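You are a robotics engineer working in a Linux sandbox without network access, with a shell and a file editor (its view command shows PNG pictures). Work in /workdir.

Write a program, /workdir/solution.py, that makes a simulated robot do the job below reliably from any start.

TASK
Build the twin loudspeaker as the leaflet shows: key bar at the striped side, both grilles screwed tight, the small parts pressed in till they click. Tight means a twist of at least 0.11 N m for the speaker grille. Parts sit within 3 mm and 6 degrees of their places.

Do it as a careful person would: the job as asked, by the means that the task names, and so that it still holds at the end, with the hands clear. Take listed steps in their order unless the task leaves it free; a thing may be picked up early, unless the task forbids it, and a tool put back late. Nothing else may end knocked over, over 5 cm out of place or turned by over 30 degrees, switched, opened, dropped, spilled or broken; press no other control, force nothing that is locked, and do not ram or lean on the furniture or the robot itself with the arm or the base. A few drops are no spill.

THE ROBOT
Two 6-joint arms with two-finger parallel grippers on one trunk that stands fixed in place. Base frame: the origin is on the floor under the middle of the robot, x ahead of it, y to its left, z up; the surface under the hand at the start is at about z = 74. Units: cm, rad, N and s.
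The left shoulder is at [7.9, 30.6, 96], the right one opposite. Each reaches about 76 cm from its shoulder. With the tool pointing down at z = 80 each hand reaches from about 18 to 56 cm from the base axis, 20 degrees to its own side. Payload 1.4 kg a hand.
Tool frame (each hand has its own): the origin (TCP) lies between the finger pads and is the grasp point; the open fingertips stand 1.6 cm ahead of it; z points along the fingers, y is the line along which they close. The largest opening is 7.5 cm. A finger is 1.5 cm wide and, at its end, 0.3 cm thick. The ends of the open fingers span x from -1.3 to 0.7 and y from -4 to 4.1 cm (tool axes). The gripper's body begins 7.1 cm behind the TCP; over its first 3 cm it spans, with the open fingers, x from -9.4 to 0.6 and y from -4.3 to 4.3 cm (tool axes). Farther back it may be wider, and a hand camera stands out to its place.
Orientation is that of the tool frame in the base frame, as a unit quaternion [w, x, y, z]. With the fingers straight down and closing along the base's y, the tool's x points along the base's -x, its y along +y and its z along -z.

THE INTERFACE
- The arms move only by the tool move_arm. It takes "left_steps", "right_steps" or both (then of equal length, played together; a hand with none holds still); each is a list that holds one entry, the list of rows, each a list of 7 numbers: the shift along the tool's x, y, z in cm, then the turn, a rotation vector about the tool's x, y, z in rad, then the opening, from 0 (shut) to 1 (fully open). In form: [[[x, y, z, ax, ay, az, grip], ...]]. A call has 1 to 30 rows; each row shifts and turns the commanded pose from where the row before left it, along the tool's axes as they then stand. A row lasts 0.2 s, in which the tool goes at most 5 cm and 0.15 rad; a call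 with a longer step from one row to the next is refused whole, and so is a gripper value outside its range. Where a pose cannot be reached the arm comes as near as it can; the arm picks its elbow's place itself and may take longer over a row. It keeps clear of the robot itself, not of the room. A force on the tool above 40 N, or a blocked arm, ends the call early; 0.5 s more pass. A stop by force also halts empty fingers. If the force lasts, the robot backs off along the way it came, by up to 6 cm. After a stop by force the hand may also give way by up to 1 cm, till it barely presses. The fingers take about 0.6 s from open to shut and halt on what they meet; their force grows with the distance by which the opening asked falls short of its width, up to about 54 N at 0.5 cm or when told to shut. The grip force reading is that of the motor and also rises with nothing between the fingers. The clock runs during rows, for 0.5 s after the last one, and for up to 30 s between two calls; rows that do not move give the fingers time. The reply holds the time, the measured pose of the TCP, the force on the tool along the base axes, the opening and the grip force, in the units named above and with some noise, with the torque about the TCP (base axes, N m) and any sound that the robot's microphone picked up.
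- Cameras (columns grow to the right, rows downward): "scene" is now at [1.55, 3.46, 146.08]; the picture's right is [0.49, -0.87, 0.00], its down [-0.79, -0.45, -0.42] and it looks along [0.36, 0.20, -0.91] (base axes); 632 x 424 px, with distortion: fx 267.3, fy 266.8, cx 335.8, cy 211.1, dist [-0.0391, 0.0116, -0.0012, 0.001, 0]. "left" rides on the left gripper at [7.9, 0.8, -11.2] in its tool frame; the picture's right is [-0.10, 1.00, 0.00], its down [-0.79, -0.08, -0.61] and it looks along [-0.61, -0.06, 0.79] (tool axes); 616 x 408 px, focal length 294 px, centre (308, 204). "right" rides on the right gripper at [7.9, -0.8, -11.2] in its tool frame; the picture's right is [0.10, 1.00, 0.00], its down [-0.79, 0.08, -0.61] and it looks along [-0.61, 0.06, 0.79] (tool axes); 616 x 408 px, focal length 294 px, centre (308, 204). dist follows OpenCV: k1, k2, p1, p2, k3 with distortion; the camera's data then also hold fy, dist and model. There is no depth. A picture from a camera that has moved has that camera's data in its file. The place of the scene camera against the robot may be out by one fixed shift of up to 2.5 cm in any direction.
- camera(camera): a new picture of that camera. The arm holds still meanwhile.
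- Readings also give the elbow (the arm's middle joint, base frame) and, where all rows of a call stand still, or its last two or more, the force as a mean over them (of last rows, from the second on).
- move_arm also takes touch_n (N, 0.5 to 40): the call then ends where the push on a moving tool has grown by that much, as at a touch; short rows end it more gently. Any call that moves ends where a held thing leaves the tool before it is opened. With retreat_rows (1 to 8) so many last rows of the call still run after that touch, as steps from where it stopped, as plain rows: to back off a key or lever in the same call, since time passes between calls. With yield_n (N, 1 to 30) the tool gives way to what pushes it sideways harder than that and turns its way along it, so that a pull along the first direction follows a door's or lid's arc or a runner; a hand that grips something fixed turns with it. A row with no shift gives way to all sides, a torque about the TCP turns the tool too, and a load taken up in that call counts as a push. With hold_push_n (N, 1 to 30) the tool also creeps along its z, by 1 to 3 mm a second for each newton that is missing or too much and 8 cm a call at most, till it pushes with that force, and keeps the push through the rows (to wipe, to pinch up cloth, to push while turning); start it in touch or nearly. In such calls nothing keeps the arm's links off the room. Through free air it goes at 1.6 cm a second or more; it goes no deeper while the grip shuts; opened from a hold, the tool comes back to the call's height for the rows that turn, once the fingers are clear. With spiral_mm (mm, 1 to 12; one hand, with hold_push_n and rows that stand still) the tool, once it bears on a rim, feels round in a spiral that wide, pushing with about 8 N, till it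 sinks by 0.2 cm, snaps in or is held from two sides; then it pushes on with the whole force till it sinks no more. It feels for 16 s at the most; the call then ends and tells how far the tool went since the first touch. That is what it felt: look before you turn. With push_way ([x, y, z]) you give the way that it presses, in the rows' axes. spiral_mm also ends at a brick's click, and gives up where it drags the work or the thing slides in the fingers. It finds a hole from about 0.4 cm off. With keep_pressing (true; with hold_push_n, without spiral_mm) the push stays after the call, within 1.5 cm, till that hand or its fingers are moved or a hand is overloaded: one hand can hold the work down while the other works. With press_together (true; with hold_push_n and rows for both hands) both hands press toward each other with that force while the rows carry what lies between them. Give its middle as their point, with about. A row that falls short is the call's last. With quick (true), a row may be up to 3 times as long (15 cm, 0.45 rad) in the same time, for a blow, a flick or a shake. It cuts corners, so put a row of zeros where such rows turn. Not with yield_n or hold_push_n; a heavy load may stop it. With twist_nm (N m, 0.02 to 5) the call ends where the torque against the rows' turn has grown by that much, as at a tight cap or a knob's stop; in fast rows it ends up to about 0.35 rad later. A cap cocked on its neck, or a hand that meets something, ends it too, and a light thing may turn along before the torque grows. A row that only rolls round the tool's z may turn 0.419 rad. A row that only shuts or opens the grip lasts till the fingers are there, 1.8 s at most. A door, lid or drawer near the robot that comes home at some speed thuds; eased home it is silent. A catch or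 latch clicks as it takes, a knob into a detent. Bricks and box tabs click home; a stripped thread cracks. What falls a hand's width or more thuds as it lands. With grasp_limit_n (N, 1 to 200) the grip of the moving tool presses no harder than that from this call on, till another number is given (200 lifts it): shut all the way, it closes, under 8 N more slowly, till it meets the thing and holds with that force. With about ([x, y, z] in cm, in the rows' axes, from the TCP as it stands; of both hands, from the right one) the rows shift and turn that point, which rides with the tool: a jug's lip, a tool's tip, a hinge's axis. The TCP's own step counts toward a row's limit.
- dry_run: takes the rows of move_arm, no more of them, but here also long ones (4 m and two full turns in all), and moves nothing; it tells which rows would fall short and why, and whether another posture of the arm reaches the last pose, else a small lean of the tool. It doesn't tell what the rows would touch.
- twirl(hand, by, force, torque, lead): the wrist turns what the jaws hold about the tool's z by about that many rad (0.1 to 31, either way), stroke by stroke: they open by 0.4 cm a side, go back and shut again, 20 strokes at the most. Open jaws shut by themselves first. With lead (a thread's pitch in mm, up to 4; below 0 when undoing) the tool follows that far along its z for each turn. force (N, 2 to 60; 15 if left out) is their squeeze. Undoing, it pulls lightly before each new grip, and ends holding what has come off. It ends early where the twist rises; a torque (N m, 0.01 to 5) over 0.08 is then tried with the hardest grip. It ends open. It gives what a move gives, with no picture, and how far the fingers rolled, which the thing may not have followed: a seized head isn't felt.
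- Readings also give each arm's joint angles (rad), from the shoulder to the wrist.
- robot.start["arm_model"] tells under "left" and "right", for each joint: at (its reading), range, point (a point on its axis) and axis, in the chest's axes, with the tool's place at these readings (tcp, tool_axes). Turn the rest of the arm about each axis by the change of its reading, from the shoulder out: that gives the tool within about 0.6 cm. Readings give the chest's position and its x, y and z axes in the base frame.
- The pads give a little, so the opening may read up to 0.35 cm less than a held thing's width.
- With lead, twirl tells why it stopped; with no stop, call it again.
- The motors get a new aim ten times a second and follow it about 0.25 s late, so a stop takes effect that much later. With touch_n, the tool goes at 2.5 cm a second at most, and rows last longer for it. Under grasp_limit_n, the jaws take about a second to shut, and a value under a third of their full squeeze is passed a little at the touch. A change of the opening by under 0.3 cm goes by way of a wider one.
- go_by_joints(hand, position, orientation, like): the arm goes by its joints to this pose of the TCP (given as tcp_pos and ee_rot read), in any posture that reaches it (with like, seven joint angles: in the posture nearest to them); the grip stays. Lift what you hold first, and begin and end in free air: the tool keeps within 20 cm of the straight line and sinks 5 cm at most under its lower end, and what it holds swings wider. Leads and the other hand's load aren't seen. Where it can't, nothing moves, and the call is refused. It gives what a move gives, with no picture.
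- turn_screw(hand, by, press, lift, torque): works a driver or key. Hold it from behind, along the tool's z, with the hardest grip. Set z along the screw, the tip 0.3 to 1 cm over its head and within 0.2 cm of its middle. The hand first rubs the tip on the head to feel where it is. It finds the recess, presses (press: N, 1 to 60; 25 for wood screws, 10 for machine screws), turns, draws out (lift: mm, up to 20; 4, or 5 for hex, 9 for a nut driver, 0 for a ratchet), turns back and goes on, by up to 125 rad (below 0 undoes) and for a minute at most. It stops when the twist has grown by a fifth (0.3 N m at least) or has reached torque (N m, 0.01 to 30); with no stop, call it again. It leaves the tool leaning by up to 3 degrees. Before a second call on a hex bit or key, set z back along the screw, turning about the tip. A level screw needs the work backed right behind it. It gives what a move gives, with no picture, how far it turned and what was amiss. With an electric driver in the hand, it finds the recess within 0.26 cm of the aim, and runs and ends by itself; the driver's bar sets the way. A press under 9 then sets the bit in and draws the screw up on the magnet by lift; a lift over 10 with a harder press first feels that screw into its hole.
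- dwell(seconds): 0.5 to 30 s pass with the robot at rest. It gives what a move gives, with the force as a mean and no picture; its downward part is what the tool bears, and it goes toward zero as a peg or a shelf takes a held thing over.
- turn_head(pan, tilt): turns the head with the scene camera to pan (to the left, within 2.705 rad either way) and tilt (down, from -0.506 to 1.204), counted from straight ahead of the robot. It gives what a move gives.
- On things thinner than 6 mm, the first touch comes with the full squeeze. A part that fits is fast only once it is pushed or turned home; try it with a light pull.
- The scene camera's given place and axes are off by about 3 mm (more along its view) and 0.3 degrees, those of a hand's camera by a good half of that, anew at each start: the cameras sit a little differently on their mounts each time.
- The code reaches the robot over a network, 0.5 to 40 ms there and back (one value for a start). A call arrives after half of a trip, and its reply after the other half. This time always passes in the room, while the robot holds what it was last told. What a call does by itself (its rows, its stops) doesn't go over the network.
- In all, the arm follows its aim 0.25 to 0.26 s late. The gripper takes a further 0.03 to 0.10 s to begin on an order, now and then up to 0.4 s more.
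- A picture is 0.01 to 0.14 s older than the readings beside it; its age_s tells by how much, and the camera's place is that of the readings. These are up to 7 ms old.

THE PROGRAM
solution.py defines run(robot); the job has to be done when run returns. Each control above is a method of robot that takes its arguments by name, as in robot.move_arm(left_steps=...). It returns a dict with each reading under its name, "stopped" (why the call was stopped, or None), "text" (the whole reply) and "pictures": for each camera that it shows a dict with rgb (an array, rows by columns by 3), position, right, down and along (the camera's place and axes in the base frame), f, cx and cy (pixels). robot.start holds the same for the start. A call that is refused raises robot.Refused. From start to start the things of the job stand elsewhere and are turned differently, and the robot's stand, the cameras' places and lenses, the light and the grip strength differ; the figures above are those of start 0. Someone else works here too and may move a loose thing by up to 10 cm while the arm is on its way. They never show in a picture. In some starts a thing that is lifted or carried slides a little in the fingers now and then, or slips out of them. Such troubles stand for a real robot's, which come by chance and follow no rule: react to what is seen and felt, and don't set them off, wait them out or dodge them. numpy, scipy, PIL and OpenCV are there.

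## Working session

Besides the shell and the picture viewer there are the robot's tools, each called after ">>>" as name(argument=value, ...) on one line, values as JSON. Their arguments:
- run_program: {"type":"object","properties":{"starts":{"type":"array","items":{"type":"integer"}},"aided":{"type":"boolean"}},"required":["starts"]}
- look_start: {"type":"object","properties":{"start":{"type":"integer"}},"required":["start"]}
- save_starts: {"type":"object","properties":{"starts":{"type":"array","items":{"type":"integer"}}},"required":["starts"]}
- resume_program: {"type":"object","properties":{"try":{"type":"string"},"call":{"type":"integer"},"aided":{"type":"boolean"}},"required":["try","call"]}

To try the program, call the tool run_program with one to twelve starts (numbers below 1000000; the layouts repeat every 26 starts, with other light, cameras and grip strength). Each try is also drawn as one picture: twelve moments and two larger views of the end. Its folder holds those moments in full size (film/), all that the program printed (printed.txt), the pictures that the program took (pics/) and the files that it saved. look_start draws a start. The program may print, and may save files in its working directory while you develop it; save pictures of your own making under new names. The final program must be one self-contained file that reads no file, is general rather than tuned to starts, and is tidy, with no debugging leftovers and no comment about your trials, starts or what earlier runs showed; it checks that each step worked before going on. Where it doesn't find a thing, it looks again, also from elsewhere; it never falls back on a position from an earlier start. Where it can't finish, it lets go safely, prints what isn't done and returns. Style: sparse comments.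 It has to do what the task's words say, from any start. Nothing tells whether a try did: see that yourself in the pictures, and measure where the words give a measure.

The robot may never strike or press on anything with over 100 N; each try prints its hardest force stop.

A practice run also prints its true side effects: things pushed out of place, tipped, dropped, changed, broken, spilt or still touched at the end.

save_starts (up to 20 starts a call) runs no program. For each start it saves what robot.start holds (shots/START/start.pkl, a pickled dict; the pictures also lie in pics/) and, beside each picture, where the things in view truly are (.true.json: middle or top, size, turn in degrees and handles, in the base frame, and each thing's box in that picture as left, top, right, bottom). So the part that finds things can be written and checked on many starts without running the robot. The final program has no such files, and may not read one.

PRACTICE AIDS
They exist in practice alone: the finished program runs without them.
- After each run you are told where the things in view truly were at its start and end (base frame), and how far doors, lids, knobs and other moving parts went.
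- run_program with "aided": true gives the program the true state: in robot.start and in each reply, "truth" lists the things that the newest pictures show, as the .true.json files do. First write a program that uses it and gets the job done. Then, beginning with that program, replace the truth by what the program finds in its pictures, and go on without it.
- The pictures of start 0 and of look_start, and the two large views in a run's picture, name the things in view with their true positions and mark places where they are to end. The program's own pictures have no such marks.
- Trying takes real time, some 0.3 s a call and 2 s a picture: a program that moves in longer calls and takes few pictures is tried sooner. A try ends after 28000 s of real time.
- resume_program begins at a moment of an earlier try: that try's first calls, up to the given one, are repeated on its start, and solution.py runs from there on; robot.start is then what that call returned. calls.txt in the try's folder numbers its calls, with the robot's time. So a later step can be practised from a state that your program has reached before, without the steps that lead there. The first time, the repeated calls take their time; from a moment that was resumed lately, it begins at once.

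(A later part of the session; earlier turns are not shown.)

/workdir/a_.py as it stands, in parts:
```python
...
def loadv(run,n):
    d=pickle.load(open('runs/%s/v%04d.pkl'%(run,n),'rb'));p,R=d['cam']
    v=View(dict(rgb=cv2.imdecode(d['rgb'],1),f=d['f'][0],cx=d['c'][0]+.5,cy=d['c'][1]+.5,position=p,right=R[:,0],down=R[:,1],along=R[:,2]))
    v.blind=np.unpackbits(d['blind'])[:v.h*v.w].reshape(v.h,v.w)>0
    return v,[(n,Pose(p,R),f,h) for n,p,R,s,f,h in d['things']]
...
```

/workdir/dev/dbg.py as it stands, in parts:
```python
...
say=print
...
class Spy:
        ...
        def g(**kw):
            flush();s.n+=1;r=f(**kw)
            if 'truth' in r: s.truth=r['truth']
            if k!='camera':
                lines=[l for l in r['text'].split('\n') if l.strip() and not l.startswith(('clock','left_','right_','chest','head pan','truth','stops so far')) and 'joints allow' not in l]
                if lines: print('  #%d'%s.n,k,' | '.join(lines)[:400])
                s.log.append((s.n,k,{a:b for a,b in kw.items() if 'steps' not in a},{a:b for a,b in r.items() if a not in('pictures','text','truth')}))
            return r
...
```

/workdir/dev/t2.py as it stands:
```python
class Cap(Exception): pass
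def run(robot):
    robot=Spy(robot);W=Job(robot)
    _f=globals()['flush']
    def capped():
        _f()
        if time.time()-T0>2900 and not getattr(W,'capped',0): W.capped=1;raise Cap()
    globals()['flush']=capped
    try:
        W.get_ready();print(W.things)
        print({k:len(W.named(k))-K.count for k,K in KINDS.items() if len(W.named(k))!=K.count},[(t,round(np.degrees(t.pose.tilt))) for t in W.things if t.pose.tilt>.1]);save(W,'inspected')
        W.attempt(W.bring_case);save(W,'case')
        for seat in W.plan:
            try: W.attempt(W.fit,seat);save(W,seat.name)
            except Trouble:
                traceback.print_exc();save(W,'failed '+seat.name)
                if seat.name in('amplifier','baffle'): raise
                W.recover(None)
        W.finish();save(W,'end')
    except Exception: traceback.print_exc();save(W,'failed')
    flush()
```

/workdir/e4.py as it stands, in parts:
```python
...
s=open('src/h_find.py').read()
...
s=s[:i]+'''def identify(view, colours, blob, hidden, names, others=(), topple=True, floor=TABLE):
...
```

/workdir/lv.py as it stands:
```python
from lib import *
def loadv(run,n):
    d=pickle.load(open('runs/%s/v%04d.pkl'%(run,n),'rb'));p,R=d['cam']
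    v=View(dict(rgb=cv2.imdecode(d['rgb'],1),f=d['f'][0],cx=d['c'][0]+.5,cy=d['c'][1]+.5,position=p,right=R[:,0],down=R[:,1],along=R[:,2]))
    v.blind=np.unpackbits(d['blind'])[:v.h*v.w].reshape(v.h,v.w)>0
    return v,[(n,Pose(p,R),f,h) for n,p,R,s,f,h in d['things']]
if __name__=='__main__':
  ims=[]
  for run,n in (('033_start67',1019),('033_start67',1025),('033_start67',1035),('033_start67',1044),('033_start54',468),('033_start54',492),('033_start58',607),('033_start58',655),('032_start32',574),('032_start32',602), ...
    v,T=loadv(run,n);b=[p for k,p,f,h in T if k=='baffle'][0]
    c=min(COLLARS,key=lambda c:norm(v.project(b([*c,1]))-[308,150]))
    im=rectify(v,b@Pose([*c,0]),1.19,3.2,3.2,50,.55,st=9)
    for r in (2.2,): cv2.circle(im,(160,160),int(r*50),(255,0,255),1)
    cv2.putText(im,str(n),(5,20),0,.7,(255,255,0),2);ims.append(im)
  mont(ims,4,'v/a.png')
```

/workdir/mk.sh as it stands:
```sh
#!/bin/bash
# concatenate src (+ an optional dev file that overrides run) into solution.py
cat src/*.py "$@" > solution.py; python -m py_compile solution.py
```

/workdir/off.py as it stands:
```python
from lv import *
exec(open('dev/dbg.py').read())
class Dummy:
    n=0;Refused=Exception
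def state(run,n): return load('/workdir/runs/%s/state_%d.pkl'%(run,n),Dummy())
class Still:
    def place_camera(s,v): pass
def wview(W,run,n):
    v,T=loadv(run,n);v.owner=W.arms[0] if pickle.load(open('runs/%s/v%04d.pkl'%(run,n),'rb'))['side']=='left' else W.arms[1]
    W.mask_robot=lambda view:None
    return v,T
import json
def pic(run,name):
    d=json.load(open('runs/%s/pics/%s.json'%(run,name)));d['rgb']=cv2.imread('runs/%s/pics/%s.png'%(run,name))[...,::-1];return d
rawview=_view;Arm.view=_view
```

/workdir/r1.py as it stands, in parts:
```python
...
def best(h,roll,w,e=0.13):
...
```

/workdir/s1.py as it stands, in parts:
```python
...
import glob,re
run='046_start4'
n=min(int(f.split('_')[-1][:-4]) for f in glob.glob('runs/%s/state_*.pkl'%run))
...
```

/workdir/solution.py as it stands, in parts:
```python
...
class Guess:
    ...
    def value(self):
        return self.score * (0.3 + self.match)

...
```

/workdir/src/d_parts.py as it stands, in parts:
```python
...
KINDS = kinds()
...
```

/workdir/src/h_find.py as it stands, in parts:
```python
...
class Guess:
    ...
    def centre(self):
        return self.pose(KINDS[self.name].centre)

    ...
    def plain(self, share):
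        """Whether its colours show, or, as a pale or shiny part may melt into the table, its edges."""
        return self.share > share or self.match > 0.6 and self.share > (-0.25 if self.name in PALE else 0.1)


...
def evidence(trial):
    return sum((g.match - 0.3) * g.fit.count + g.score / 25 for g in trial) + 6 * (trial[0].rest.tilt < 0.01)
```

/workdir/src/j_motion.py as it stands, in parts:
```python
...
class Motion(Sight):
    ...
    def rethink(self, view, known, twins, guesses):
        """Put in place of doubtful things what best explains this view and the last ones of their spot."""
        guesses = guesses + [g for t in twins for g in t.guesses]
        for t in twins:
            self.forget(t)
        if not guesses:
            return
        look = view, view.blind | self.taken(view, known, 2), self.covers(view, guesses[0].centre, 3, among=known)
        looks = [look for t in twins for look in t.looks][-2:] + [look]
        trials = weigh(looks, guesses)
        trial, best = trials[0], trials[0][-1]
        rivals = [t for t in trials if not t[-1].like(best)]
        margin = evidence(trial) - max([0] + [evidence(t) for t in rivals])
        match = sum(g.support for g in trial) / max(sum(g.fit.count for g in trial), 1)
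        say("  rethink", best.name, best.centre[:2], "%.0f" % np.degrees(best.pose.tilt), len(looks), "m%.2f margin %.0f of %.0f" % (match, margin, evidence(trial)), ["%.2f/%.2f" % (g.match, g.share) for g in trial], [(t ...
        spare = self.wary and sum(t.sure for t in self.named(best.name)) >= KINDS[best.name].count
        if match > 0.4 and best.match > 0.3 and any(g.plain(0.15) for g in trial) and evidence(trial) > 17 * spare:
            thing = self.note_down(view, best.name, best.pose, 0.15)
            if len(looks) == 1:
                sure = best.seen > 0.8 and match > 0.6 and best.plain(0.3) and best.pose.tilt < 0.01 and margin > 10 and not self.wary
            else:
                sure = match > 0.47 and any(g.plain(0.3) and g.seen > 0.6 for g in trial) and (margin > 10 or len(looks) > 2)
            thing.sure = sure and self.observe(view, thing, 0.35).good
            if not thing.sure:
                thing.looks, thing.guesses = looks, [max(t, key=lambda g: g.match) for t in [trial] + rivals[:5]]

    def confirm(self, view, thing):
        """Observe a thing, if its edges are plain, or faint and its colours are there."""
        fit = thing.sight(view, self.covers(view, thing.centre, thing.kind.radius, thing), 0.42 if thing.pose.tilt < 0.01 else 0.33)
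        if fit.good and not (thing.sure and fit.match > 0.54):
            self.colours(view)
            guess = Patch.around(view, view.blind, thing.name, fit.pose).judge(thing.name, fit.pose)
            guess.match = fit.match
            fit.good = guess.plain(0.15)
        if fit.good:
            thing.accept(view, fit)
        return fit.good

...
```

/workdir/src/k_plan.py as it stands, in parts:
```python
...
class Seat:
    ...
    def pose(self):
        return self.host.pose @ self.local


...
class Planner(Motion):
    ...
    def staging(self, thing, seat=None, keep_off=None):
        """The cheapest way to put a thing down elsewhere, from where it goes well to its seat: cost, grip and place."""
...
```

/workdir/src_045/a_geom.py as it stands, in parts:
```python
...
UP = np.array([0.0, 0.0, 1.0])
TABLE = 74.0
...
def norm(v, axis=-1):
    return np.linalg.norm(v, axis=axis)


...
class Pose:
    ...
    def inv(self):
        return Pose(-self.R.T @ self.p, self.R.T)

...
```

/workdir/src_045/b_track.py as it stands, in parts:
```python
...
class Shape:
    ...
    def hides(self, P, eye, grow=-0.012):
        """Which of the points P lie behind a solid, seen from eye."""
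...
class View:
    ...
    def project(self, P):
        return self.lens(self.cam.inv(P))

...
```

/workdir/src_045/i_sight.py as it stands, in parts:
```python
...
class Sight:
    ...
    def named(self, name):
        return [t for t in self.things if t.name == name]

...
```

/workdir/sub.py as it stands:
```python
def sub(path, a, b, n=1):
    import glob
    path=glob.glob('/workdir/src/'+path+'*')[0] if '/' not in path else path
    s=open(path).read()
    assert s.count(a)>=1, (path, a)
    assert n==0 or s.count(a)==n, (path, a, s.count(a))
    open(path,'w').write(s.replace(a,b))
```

```bash
cd /workdir && python - <<'E'
from sub import sub
sub('j_', '''        spare = self.wary and sum(t.sure for t in self.named(best.name)) >= KINDS[best.name].count
        if match > 0.4 and best.match > 0.3 and any(g.plain(0.15) for g in trial) and evidence(trial) > 17 * spare:
''', '''        spare = self.wary and sum(t.sure for t in self.named(best.name)) >= KINDS[best.name].count
        if match > 0.4 and best.match > 0.3 and any(g.plain(0.15) for g in trial) and evidence(trial) > 17 * spare \\
                and not self.occupied(best):
''')
sub('j_', '''    def confirm(self, view, thing):
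''', '''    def occupied(self, guess):
        """Whether a larger thing stands where a guess would have its part."""
        foot = np.r_[guess.centre[:2], TABLE]
        return any(t.shape.hides(t.pose.inv(foot[None]), t.pose.inv(foot + 30 * UP), 0.2).any() for t in self.things
                   if t.parent is None and t.name != "leaflet" and t.kind.radius > 1.3 * KINDS[guess.name].radius)

    def confirm(self, view, thing):
''')
E
cat > s2.py <<'E'
from off import *
import glob
run='046_start4'
p=np.array([45.9,-12.5,75])
tiles=[]
for f in sorted(glob.glob('runs/%s/v0*.pkl'%run)):
    n=int(f[-8:-4])
    if n>150: break
    v,T=loadv(run,n)
    q=v.cam.inv(p)
    if q[2]<5 or norm(q)>30: continue
    u=v.project(p).astype(int)
    if 30<u[0]<v.w-30 and 30<u[1]<v.h-30:
        c=cv2.resize(v.rgb[u[1]-30:u[1]+30,u[0]-30:u[0]+30][::-1,::-1],None,fx=4,fy=4,interpolation=cv2.INTER_CUBIC).copy()
        cv2.putText(c,'%d'%n,(3,18),0,.6,(255,0,0),2);tiles.append(c)
while len(tiles)%6: tiles.append(tiles[0]*0)
im=np.vstack([np.hstack(tiles[i:i+6]) for i in range(0,min(len(tiles),18),6)])
cv2.imwrite('v/a.png',im[...,::-1])
E
python s2.py; grep -n '"yellow"\|def pin\|def button' -A6 src/d_parts.py | head -70; ls runs/046_start4/*.json runs/046_start4/*.txt
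```

```text
8:KEYS = {"red": -5.0, "white": -2.2, "yellow": 0.6, "knob": 4.6}
9-SOCKET = (-2.2, 0.5)
10-DECK = 4.4
11-
12-
13-def case_shape():
14-    S = Shape().paint("teal").box(0, 0, 11.1, 5.6, 0, 0.4)
--
56:def pin_shape(paint, cue, r, z0, z1, bevel):
57-    """A round head on a stem with a ball end."""
58-    S = Shape(0.12).paint("dim").lump(np.r_[circle(0, 0, 0.18, 0), circle(0, 0, 0.25, z0)])
59-    S.paint("mirror" if paint == "silver" else paint).drum(0, 0, r - 0.015, z0, z1 - bevel)
60-    S.paint(paint).drum(0, 0, r - bevel, z1 - bevel, z1 - 0.5 * bevel)
61-    S.paint(None).drum(0, 0, 0.22, 0.2, z0).drum(0, 0, 0.14, 0.07, 0.2)
62-    if bevel > 0.1:
--
198:    for name, cue in (("yellow", YELLOW), ("white", ANY), ("red", RED)):
199-        out[name] = round_kind(pin_shape(name, cue, 0.69, 0.82, 1.55, 0.06), 1, 1.22, 1.4, 1.2)
200-    return out
201-
202-
203-KINDS = kinds()
204-SEATED = {"baffle": baffle_shape(False), "driver": seated_driver_shape()}
runs/046_start4/calls.txt
runs/046_start4/printed.txtls: cannot access 'runs/046_start4/*.json': No such file or directory
```

View /workdir/v/a.png

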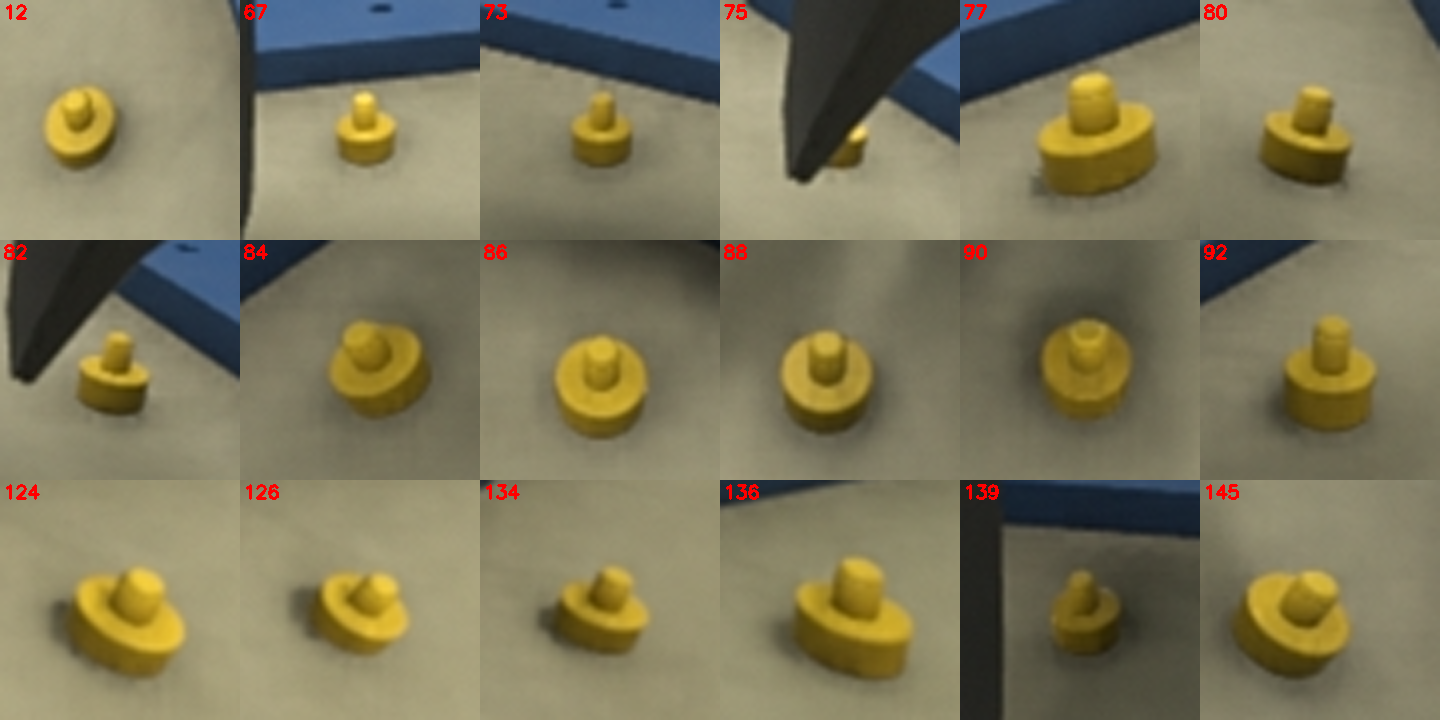

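```bash
cd /workdir && ls runs/046_start4/state_*; sed -n 64,112p runs/046_start4/printed.txt | grep -n "shift\|state\|rake" | cut -c1-160; cat > s3.py <<'E'
from off import *
import time
run='046_start4'
for n in (171,313):
    W=state(run,n)
    for name in ('radio','yellow'):
        for t in W.named(name):
            seat=[s for s in W.plan if s.name==name][0]
            host=seat.on
            for use in (None,):
                t0=time.time()
                c,g,p=W.staging(t,use)
                print(n,t,'tilt %.0f'%np.degrees(t.pose.tilt),'->','%.1f'%c,g and (g.arm.side,p.pose.p,round(np.degrees(p.pose.tilt))),'%.0fs'%(time.time()-t0))
E
python s3.py
```

```text
runs/046_start4/state_149.pkl
runs/046_start4/state_171.pkl
runs/046_start4/state_313.pkl
runs/046_start4/state_342.pkl
1:== state inspected after call 149 real 466 s, cpu 205
4:rake radio at 73.6, -4.7 True pitch 57 [ 0.05 -0.28  1.58] depth 2.2 6.5 [ 0.04 -0.01 -0.16] [2.3 0.4 0.3] 155
11:== state raked after call 171 real 502 s, cpu 210
12:shift radio at 68.1, -6.1 right pitch 46 [39.72  3.51 74.09] tilt 38
17:shift radio at 40.1, 4.0 right pitch 10 [39.51  3.72 74.09] tilt 38
22:shift radio at 39.9, 4.0 right pitch 10 [39.72  3.51 74.09] tilt 38
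27:shift radio at 40.1, 4.0 right pitch 10 [39.51  3.72 74.09] tilt 38
32:shift radio at 39.9, 3.8 right pitch 10 [39.72  3.51 74.09] tilt 38
37:shift radio at 40.0, 3.9 right pitch 10 [39.51  3.72 74.09] tilt 38
43:rake battery at 71.7, 51.8 True pitch 57 [0.05 0.28 1.58] depth 4.0 6.5 [0.26 0.11 0.31] [-0.4 -0.1  2.6] 304
49:== state raked after call 313 real 671 s, cpu 236
171 radio at 68.1, -6.1 tilt 36 -> 5.9 ('right', array([39.72,  3.51, 74.09]), 38) 0s
171 yellow at 45.8, -12.7 tilt 178 -> 9.9 ('right', array([ 40.53, -28.92,  74.67]), 90) 2s
313 radio at 39.9, 4.0 tilt 37 -> 1.1 ('left', array([40.,  4., 74.]), 0) 6s
313 yellow at 45.7, -12.7 tilt 178 -> 10.1 ('right', array([ 40.53, -28.92,  74.67]), 90) 2s
```

```bash
cd /workdir && cat src/a_*.py | head -30; grep -n "say(\|robot\.n\b\|traceback\|nowhere\|print(" src/*.py | grep -v "^src/[jlm]_" ; sed -n 1,300p src/f_arm.py
```

```text
from itertools import product

import numpy as np
import cv2
from scipy import ndimage
from scipy.spatial.transform import Rotation

PI = np.pi
SIDES = {"left": -1, "right": 1}
DOWN = np.diag([-1.0, 1.0, -1.0])
UP = np.array([0.0, 0.0, 1.0])
TABLE = 74.0


# ---------------------------------------------------------------- geometry

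def rx(a):
    c, s = np.cos(a), np.sin(a)
    return np.array([[1, 0, 0], [0, c, -s], [0, s, c]])


def ry(a):
    c, s = np.cos(a), np.sin(a)
    return np.array([[c, 0, s], [0, 1, 0], [-s, 0, c]])


def rz(a):
    c, s = np.cos(a), np.sin(a)
    return np.array([[c, -s, 0], [s, c, 0], [0, 0, 1]])



# ---------------------------------------------------------------- an arm

MOUNT, ZERO, GIVE, STAND, SLACK, WANDER = slice(0, 6), slice(6, 12), slice(12, 18), slice(18, 23), slice(23, 29), slice(29, 35)
WANDER_SIGMA = np.radians([0.07, 0.07, 0.1, 0.12, 0.08, 0.12])
BACKLASH = np.radians([0.125, 0.01, 0.01, 0.02, 0.05, 0.03])
STIFFNESS = np.array([80.0, 80, 80, 10, 10, 10])
SMOOTH = [1, 3, 4]


class Trouble(Exception):
    """A step can't be done as planned."""


class Lost(Exception):
    """A thing isn't where it was thought to be."""


class Arm:
    """Tracks the aim that the robot holds, and models where the hand truly is for a joint reading."""

    def __init__(self, robot, side, belief):
        self.robot, self.side, self.belief = robot, side, belief
        self.at = belief.block(np.r_[0.15, 0.15, 0.18, [0.0025] * 3, 0.016, 0.022, 0.016, 0.05, 0.035, 0.05, 0, 0.003, 0.004, 0.012, 0.012, 0.012,
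                                     [0.3] * 3, 0.015, 0.02, 0.35 * BACKLASH, WANDER_SIGMA])
        self.x[SLACK], self.x[GIVE] = BACKLASH, [0, 0.002, 0.002, 0.011, 0.011, 0.011]
        self.q, self.slack, self.bias, self.drag, self.load = None, np.zeros(6), np.zeros(6), np.zeros(6), 0.0
        self.grip, self.held, self.hold, self.told, self.adrift, self.clicks = 1.0, None, None, [], True, 0
        self.note(robot.start)
        self.aim = self.q.copy()
        self.body, self.room = body_points(side)

    @property
    def x(self):
        return self.belief.x[self.at]

    @property
    def mount(self):
        return cam_mount(self.side).nudged(self.x[MOUNT])

    @property
    def tool(self):
        return self.model(self.q)[0]

    pose = tool

    def errors(self):
        return self.belief.rows((self.at, self.model(self.q)[1]))

    def points(self, width=None, load=None):
        """Points of the hand, and of a load in the tool's frame, with the room that each needs."""
        more = finger_points(self.width if width is None else width)
        if load is not None:
            more = np.r_[more, load]
        return np.r_[self.body, more], np.r_[self.room, np.zeros(len(more))]

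    def doubt(self):
        return np.sqrt(np.linalg.eigvalsh(self.belief.spread(self.errors()[:3]))[-1])

    def torques(self, q):
        pts, axes, tool = chain(self.side, q)
        spots = [(pts[1] + pts[2]) / 2, (pts[2] + pts[3]) / 2, (pts[3] + pts[4]) / 2,
                 tool([-4.4, 0, -15]), tool([-4, 0, -9]), tool.p]
        mass = np.triu(np.ones((6, 6)), -1) * [1.3, 1.0, 0.45, 0.4, 0.7, self.load]
        lever = mass @ spots - mass.sum(1)[:, None] * pts
        return 0.0981 * (lever[:, 0] * axes[:, 1] - lever[:, 1] * axes[:, 0])

    def stand(self):
        x, p = self.x[STAND], shoulder(self.side)
        return Pose(p + x[:3], rotm([x[3], x[4], 0])) @ Pose(-p)

    def bent(self, q):
        x = self.x
        return x[ZERO] + x[GIVE] * self.torques(q) - x[SLACK] * self.slack + x[WANDER]

    def model(self, q):
        """The tool's true pose, and how it changes with the arm's errors."""
        pts, axes, tool = chain(self.side, q + self.bent(q))
        J = np.vstack([np.cross(axes, tool.p - pts).T, axes.T])
        A = np.c_[np.zeros((6, 6)), J, J * self.torques(q), carried(pts[0], tool.p)[:, :5], -J * self.slack, J]
        return self.stand() @ tool, A

    def joints(self, pose, margin=0.03):
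        """The readings at which the tool truly has this pose, or None."""
        true = ik(self.side, self.stand().inv @ pose)
        if true is None:
            return None
        q = true - self.bent(true - self.x[ZERO])
        return q if np.all(q > Q_LO + margin) and np.all(q < Q_HI - margin) and q[2] > BEND + 0.23 + 2 * margin else None

    def note(self, reply):
        q = np.delete(reply[self.side + "_joint angles"], 2)
        self.read = Pose(reply[self.side + "_tcp_pos"],
                         Rotation.from_quat(np.roll(reply[self.side + "_ee_rot"], -1)).as_matrix())
        J = jacobian(self.side, q)
        noise = np.diag(np.square([8, 8, 8, 0.7, 0.7, 0.7]))
        self.moved(q + J.T @ np.linalg.solve(J @ J.T + noise, self.read.minus(fk(self.side, q))))
        self.width, self.force = reply[self.side + "_gripper_width"], np.array(reply[self.side + "_force"])
        self.reply, self.twist = reply, reply[self.side + "_ft_torque"][2]
        sounds = " ".join(line for line in reply["text"].split("\n") if line.startswith("heard"))
        self.clicks += sounds.count("snap") + sounds.count("click") - sounds.count("pop")

    def moved(self, q):
        if self.q is not None:
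            step = q - self.q
            self.slack = np.clip(self.slack + step / BACKLASH, -1, 1)
            at = slice(self.at.start + WANDER.start, self.at.stop)
            self.belief.fade(at, np.exp(-norm(step) / 0.5 - 0.03 * min(norm(step) / 0.005, 1)), WANDER_SIGMA)
        self.q = q

    def view(self, pic=None):
        """A picture of the hand's camera, placed as the model has it."""
        view = View(pic or self.robot.camera(camera=self.side)["pictures"][self.side])
        read = view.told @ cam_mount(self.side).inv
        self.told.append(self.read.minus(read))
        read = read.nudged(np.median(self.told, 0))
        J = jacobian(self.side, self.q)
        self.moved(self.q + J.T @ np.linalg.solve(J @ J.T + np.eye(6) * 0.01, read.minus(fk(self.side, self.q))))
        view.blind, view.owner = gripper_mask(view, self.mount, self.width), self
        self.place_camera(view)
        return view

    def place_camera(self, view):
        tool, A = self.model(self.q)
        view.cam = tool @ self.mount
        A = carried(tool.p, view.cam.p) @ A
        A[:, MOUNT] = np.kron(np.eye(2), tool.R)
        view.errors = self.at, A

    def find_fingers(self, view):
        """Learn how the camera sits on the hand from where it sees the fingers."""
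        blind, view.blind, view.cam = view.blind, np.zeros_like(view.blind), self.mount
        view.blind[284:] = True
        G = self.belief.rows((slice(self.at.start, self.at.start + 6), -carried(view.cam.p, np.zeros(3))))
        S = self.belief.spread(G) + np.diag(np.square([0.015, 0.008, 0.015, 0.001, 0.001, 0.001]))
        fit = seek(view, finger_shape(self.width), Pose(), np.linalg.inv(S), 11, reaches=(4, 3, 2, 1.5, 1.5))
        if fit.match > 0.6:
            self.belief.learn(G, S, fit.pose.minus(Pose()), fit.info)
        view.blind = gripper_mask(view, self.mount, self.width)
        self.place_camera(view)
        return fit.match > 0.6

    def friction(self, q):
        """How far each joint trails its aim."""
        t = np.abs(self.torques(q))
        return np.radians([0.15, 0.1 + 0.068 * t[1], 0.07 + 0.045 * t[2], 0.22 + 0.1 * t[3], 0.3, 0.24]) * (1 + self.drag)

    def spring(self, q, force, point):
        """How far each joint's aim must lie ahead for a point of the tool to exert a force."""
        pts, axes, tool = chain(self.side, q + self.bent(q))
        return np.cross(axes, tool(point) - pts) @ force / 100 / STIFFNESS

    def neutral(self, q):
        """The aim at which the joints rest at q without help from their friction."""
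        if self.held is None:
            return q + self.bias
        return q + self.bias + self.spring(q, 9.81 * self.load * UP, self.held.local(self.held.kind.centre))

    def row(self, a, b, grip):
        step = a.inv @ b
        return [*map(float, step.p), *map(float, rotv(step.R)), float(grip)]

    def send(self, rows, **options):
        """Play rows. Tells whether the robot's aim has followed them all."""
        self.note(self.robot.move_arm(**{self.side + "_steps": [rows]}, **options))
        short = self.reply["stopped"] or "out of reach" in self.reply["text"]
        if short:
            self.aim = self.q.copy()
            self.adrift |= "is now the measured one" not in self.reply["text"]
        if self.held and self.width < max(self.hold.width - 0.6, 0.6 * self.hold.width):
            raise Lost(self.unload(None))
        return not short

    def unload(self, host):
        thing, self.held, self.hold, self.load = self.held, None, None, 0.0
        thing.attach(host)
        return thing

    def play(self, path, speed=1.0, rest=0, **options):
        """Lead the aim through joint positions. Tells whether it got to the last one."""
        path = [np.clip(q, np.maximum(Q_LO + 0.01, [-9, -9, BEND + 0.08, -9, -9, -9]), Q_HI - 0.01) for q in path]
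        rows, pose = [], fk(self.side, self.aim)
        for a, b in zip([self.aim] + path, path):
            v = jacobian(self.side, (a + b) / 2) @ (b - a)
            pace = min(speed, np.interp(min(a[2], b[2]) - BEND, [0.3, 0.7], [0.2, 1]))
            n = int(max(norm(v[:3]) / 4.9, norm(v[3:]) / 0.147, abs(b[2] - a[2]) / 0.2) / pace) + 1
            while True:
                poses = [pose] + [fk(self.side, a + (b - a) * (i + 1) / n) for i in range(n)]
                leg = np.array([self.row(p, r, self.grip) for p, r in zip(poses, poses[1:])])
                if norm(leg[:, :3]).max() < 4.95 * speed and norm(leg[:, 3:6]).max() < 0.149:
                    break
                n += 1
            rows, pose = rows + leg.tolist(), poses[-1]
        rows += [self.row(pose, pose, self.grip)] * rest
        if not all(self.send(rows[i:i + 30], **options) for i in range(0, len(rows), 30)):
            return False
        self.aim = path[-1]
        return True

    def resync(self, q):
        """In free air: give the robot its aim anew. The rows' sum drifts, and some stops leave it unknown."""
        pose = fk(self.side, q)
        try:
            self.note(self.robot.go_by_joints(hand=self.side, position=pose.p.tolist(), like=np.insert(q, 2, 0).tolist(),
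                                              orientation=np.roll(Rotation.from_matrix(pose.R).as_quat(), 1).tolist()))
        except self.robot.Refused:
            return
        self.aim, self.adrift = q, bool(self.reply["stopped"])

    def lead(self, path, push=0.0, **options):
        """Like play, for readings to be reached, while the fingertips push down: the aim runs ahead by the joints' friction."""
        aims, way = [], np.clip((self.aim - self.neutral(self.q)) / self.friction(self.q), -1, 1)
        for a, b in zip([self.q] + path, path):
            way = np.clip(way + (b - a) / np.radians(0.1), -1, 1) * (np.abs(b - a) > np.radians(0.03))
            aims.append(self.neutral(b) + way * self.friction(b) + self.spring(b, -push * UP, [0, 0, TIP]))
        return self.play(aims, **options)

    def line(self, goal, start=None, step=1.5):
        """Readings along a straight way of the tool, or None."""
        start = start or self.tool
        d = goal.minus(start)
        n = int(max(norm(d[:3]) / step, norm(d[3:]) / 0.14)) + 1
        path = [self.joints(start.nudged(d * (i + 1) / n), 0.0) for i in range(n)]
        return None if any(q is None for q in path) else path

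    def poised(self, step):
        """The aim at which the joints are about to take this step, and the others rest."""
        lag, way = self.aim - self.neutral(self.q), np.sign(step)
        play = self.friction(self.q)
        return self.neutral(self.q) + np.where(step == 0, 0.3 * np.clip(lag, -play, play), way * np.clip(lag * way, play, 2.5 * play))

    def leverage(self, q, point):
        tool, A = self.model(q)
        return carried(tool.p, tool(point)) @ A[:, ZERO]

    def settle(self, goal, within, tries=8, point=(0, 0, 0), turn=0.012):
        """Creep till a point of the tool is within so much of its place. Small errors are left to the wrist."""
        weight = 1 / np.r_[np.zeros(3) + within, np.zeros(3) + turn]
        for left in range(tries, -1, -1):
            miss = np.r_[goal(point) - self.tool(point), goal.minus(self.tool)[3:]] * weight
            if np.abs(miss).max() < 1 or not left:
                break
            step, before = self.fewest_joints(self.leverage(self.q, point) * weight[:, None], miss), self.q
            if not self.play([self.poised(step) + step]):
                raise Trouble("the %s arm was stopped" % self.side)
            way, play = np.sign(step), self.friction(self.q)
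            more = np.clip((self.aim - self.neutral(self.q)) / play - way, -0.6, 0.6) * ((self.q - before) * way > 0.002)
            self.bias = np.clip(self.bias + 0.08 * more * play, -0.5 * play, 0.5 * play)
            self.drag = np.clip(self.drag + 0.12 * more * way, -0.4, 0.8)
        return np.abs(miss).max()

    @staticmethod
    def fewest_joints(J, miss):
        """The step that removes most of the miss, given that each joint that moves lands a little off."""
        scatter = norm(J, 0) * np.radians([0.09, 0.12, 0.3, 0.13, 0.12, 0.12])
        best = np.inf, None
        for n in range(1, 64):
            use = np.array([n >> j & 1 for j in range(6)], bool)
            step = np.zeros(6)
            step[use] = np.linalg.solve(J[:, use].T @ J[:, use] + np.eye(use.sum()) / 0.04 ** 2, J[:, use].T @ miss)
            cost = norm(miss - J @ step) ** 2 + 0.5 * (scatter[use] ** 2).sum()
            if cost < best[0]:
                best = cost, step
        return best[1]

    def glide(self, shift, point):
        """A short straight move of a point of the tool. The elbow, which sticks and jerks, stays out of it."""
        n = int(norm(shift) / 0.3) + 1
        steps = np.zeros((n + 1, 6))
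        for i in range(n):
            steps[i + 1] = steps[i]
            steps[i + 1, SMOOTH] += np.linalg.solve(self.leverage(self.q + steps[i], point)[:3, SMOOTH], shift / n)
        steps *= np.abs(steps[-1]) > np.radians(0.06)
        return self.play(list(self.poised(steps[-1]) + steps))

    def bear(self, force, point):
        """In touch with something: press straight down on it with so many newtons."""
        ahead = self.spring(self.q, -force * UP, point)
        aim = self.neutral(self.q) + ahead + 0.5 * np.clip(ahead, -self.friction(self.q), self.friction(self.q))
        return self.play(list(np.linspace(self.aim, aim, 5)[1:]), rest=1)

    def set_grip(self, width, rest=1, **options):
        self.grip = float(np.clip(width / OPEN, 0, 1))
        return self.send([[0.0] * 6 + [self.grip]] * rest, **options)
```

```bash
cd /workdir && cat > fin.py <<'E'
"""src/*.py -> tidy solution.py (drops the logging)"""
import ast,glob,sys
text=''.join(open(f).read() for f in sorted(glob.glob('src/*.py')))
lines=text.split('\n');drop=set()
for n in ast.walk(ast.parse(text)):
    if isinstance(n,ast.Expr) and isinstance(n.value,ast.Call) and getattr(n.value.func,'id','')=='say':
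        drop|=set(range(n.lineno-1,n.end_lineno))
    if isinstance(n,ast.FunctionDef) and n.name=='say':
        drop|=set(range(n.lineno-1,n.end_lineno+2))
drop|={i for i,l in enumerate(lines) if 'if "nowhere" in str(error): raise' in l}
out='\n'.join(l for i,l in enumerate(lines) if i not in drop)
tree=ast.parse(out)
for w in ('say(','robot.n)','robot.n,','traceback','pickle','open(','truth'):
    assert w not in out,w
import re
for f in ast.walk(tree):
    if isinstance(f,ast.FunctionDef):
        st={n.id for n in ast.walk(f) if isinstance(n,ast.Name) and isinstance(n.ctx,ast.Store)}|{a.arg for a in f.args.args}
        ld={n.id for n in ast.walk(f) if isinstance(n,ast.Name) and isinstance(n.ctx,ast.Load)}
        if st-ld-{'_','self'}: print('unused in',f.name,st-ld-{'_','self'})
        if not f.name.startswith('__') and len(re.findall(r'\b%s\b'%f.name,out))<2: print('unused function',f.name)
for n in tree.body:
    if isinstance(n,ast.Assign):
        for t in ast.walk(n.targets[0]):
            if isinstance(t,ast.Name) and len(re.findall(r'\b%s\b'%t.id,out))<2: print('unused constant',t.id)
attrs={n.attr for n in ast.walk(tree) if isinstance(n,ast.Attribute) and isinstance(n.ctx,ast.Store)}-{n.attr for n in ast.walk(tree) if isinstance(n,ast.Attribute) and isinstance(n.ctx,ast.Load)}
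print('attributes never read',attrs)
open(sys.argv[1] if len(sys.argv)>1 else 'solution.py','w').write(out)
print(len(out.split('\n')),'lines, longest',max(map(len,out.split('\n'))))
E
python fin.py /tmp/tidy.py && python -c "
exec(open('/tmp/tidy.py').read()); print('imports ok')" && cp -r src src_047 && ./mk.sh dev/dbg.py dev/t2.py
```

```text
unused in blobs {'n'}
unused in find_fingers {'blind'}
unused in sight {'G'}
unused in share_seen {'grow'}
unused in bring_case {'cost'}
attributes never read {'force'}
2992 lines, longest 147
imports ok
```

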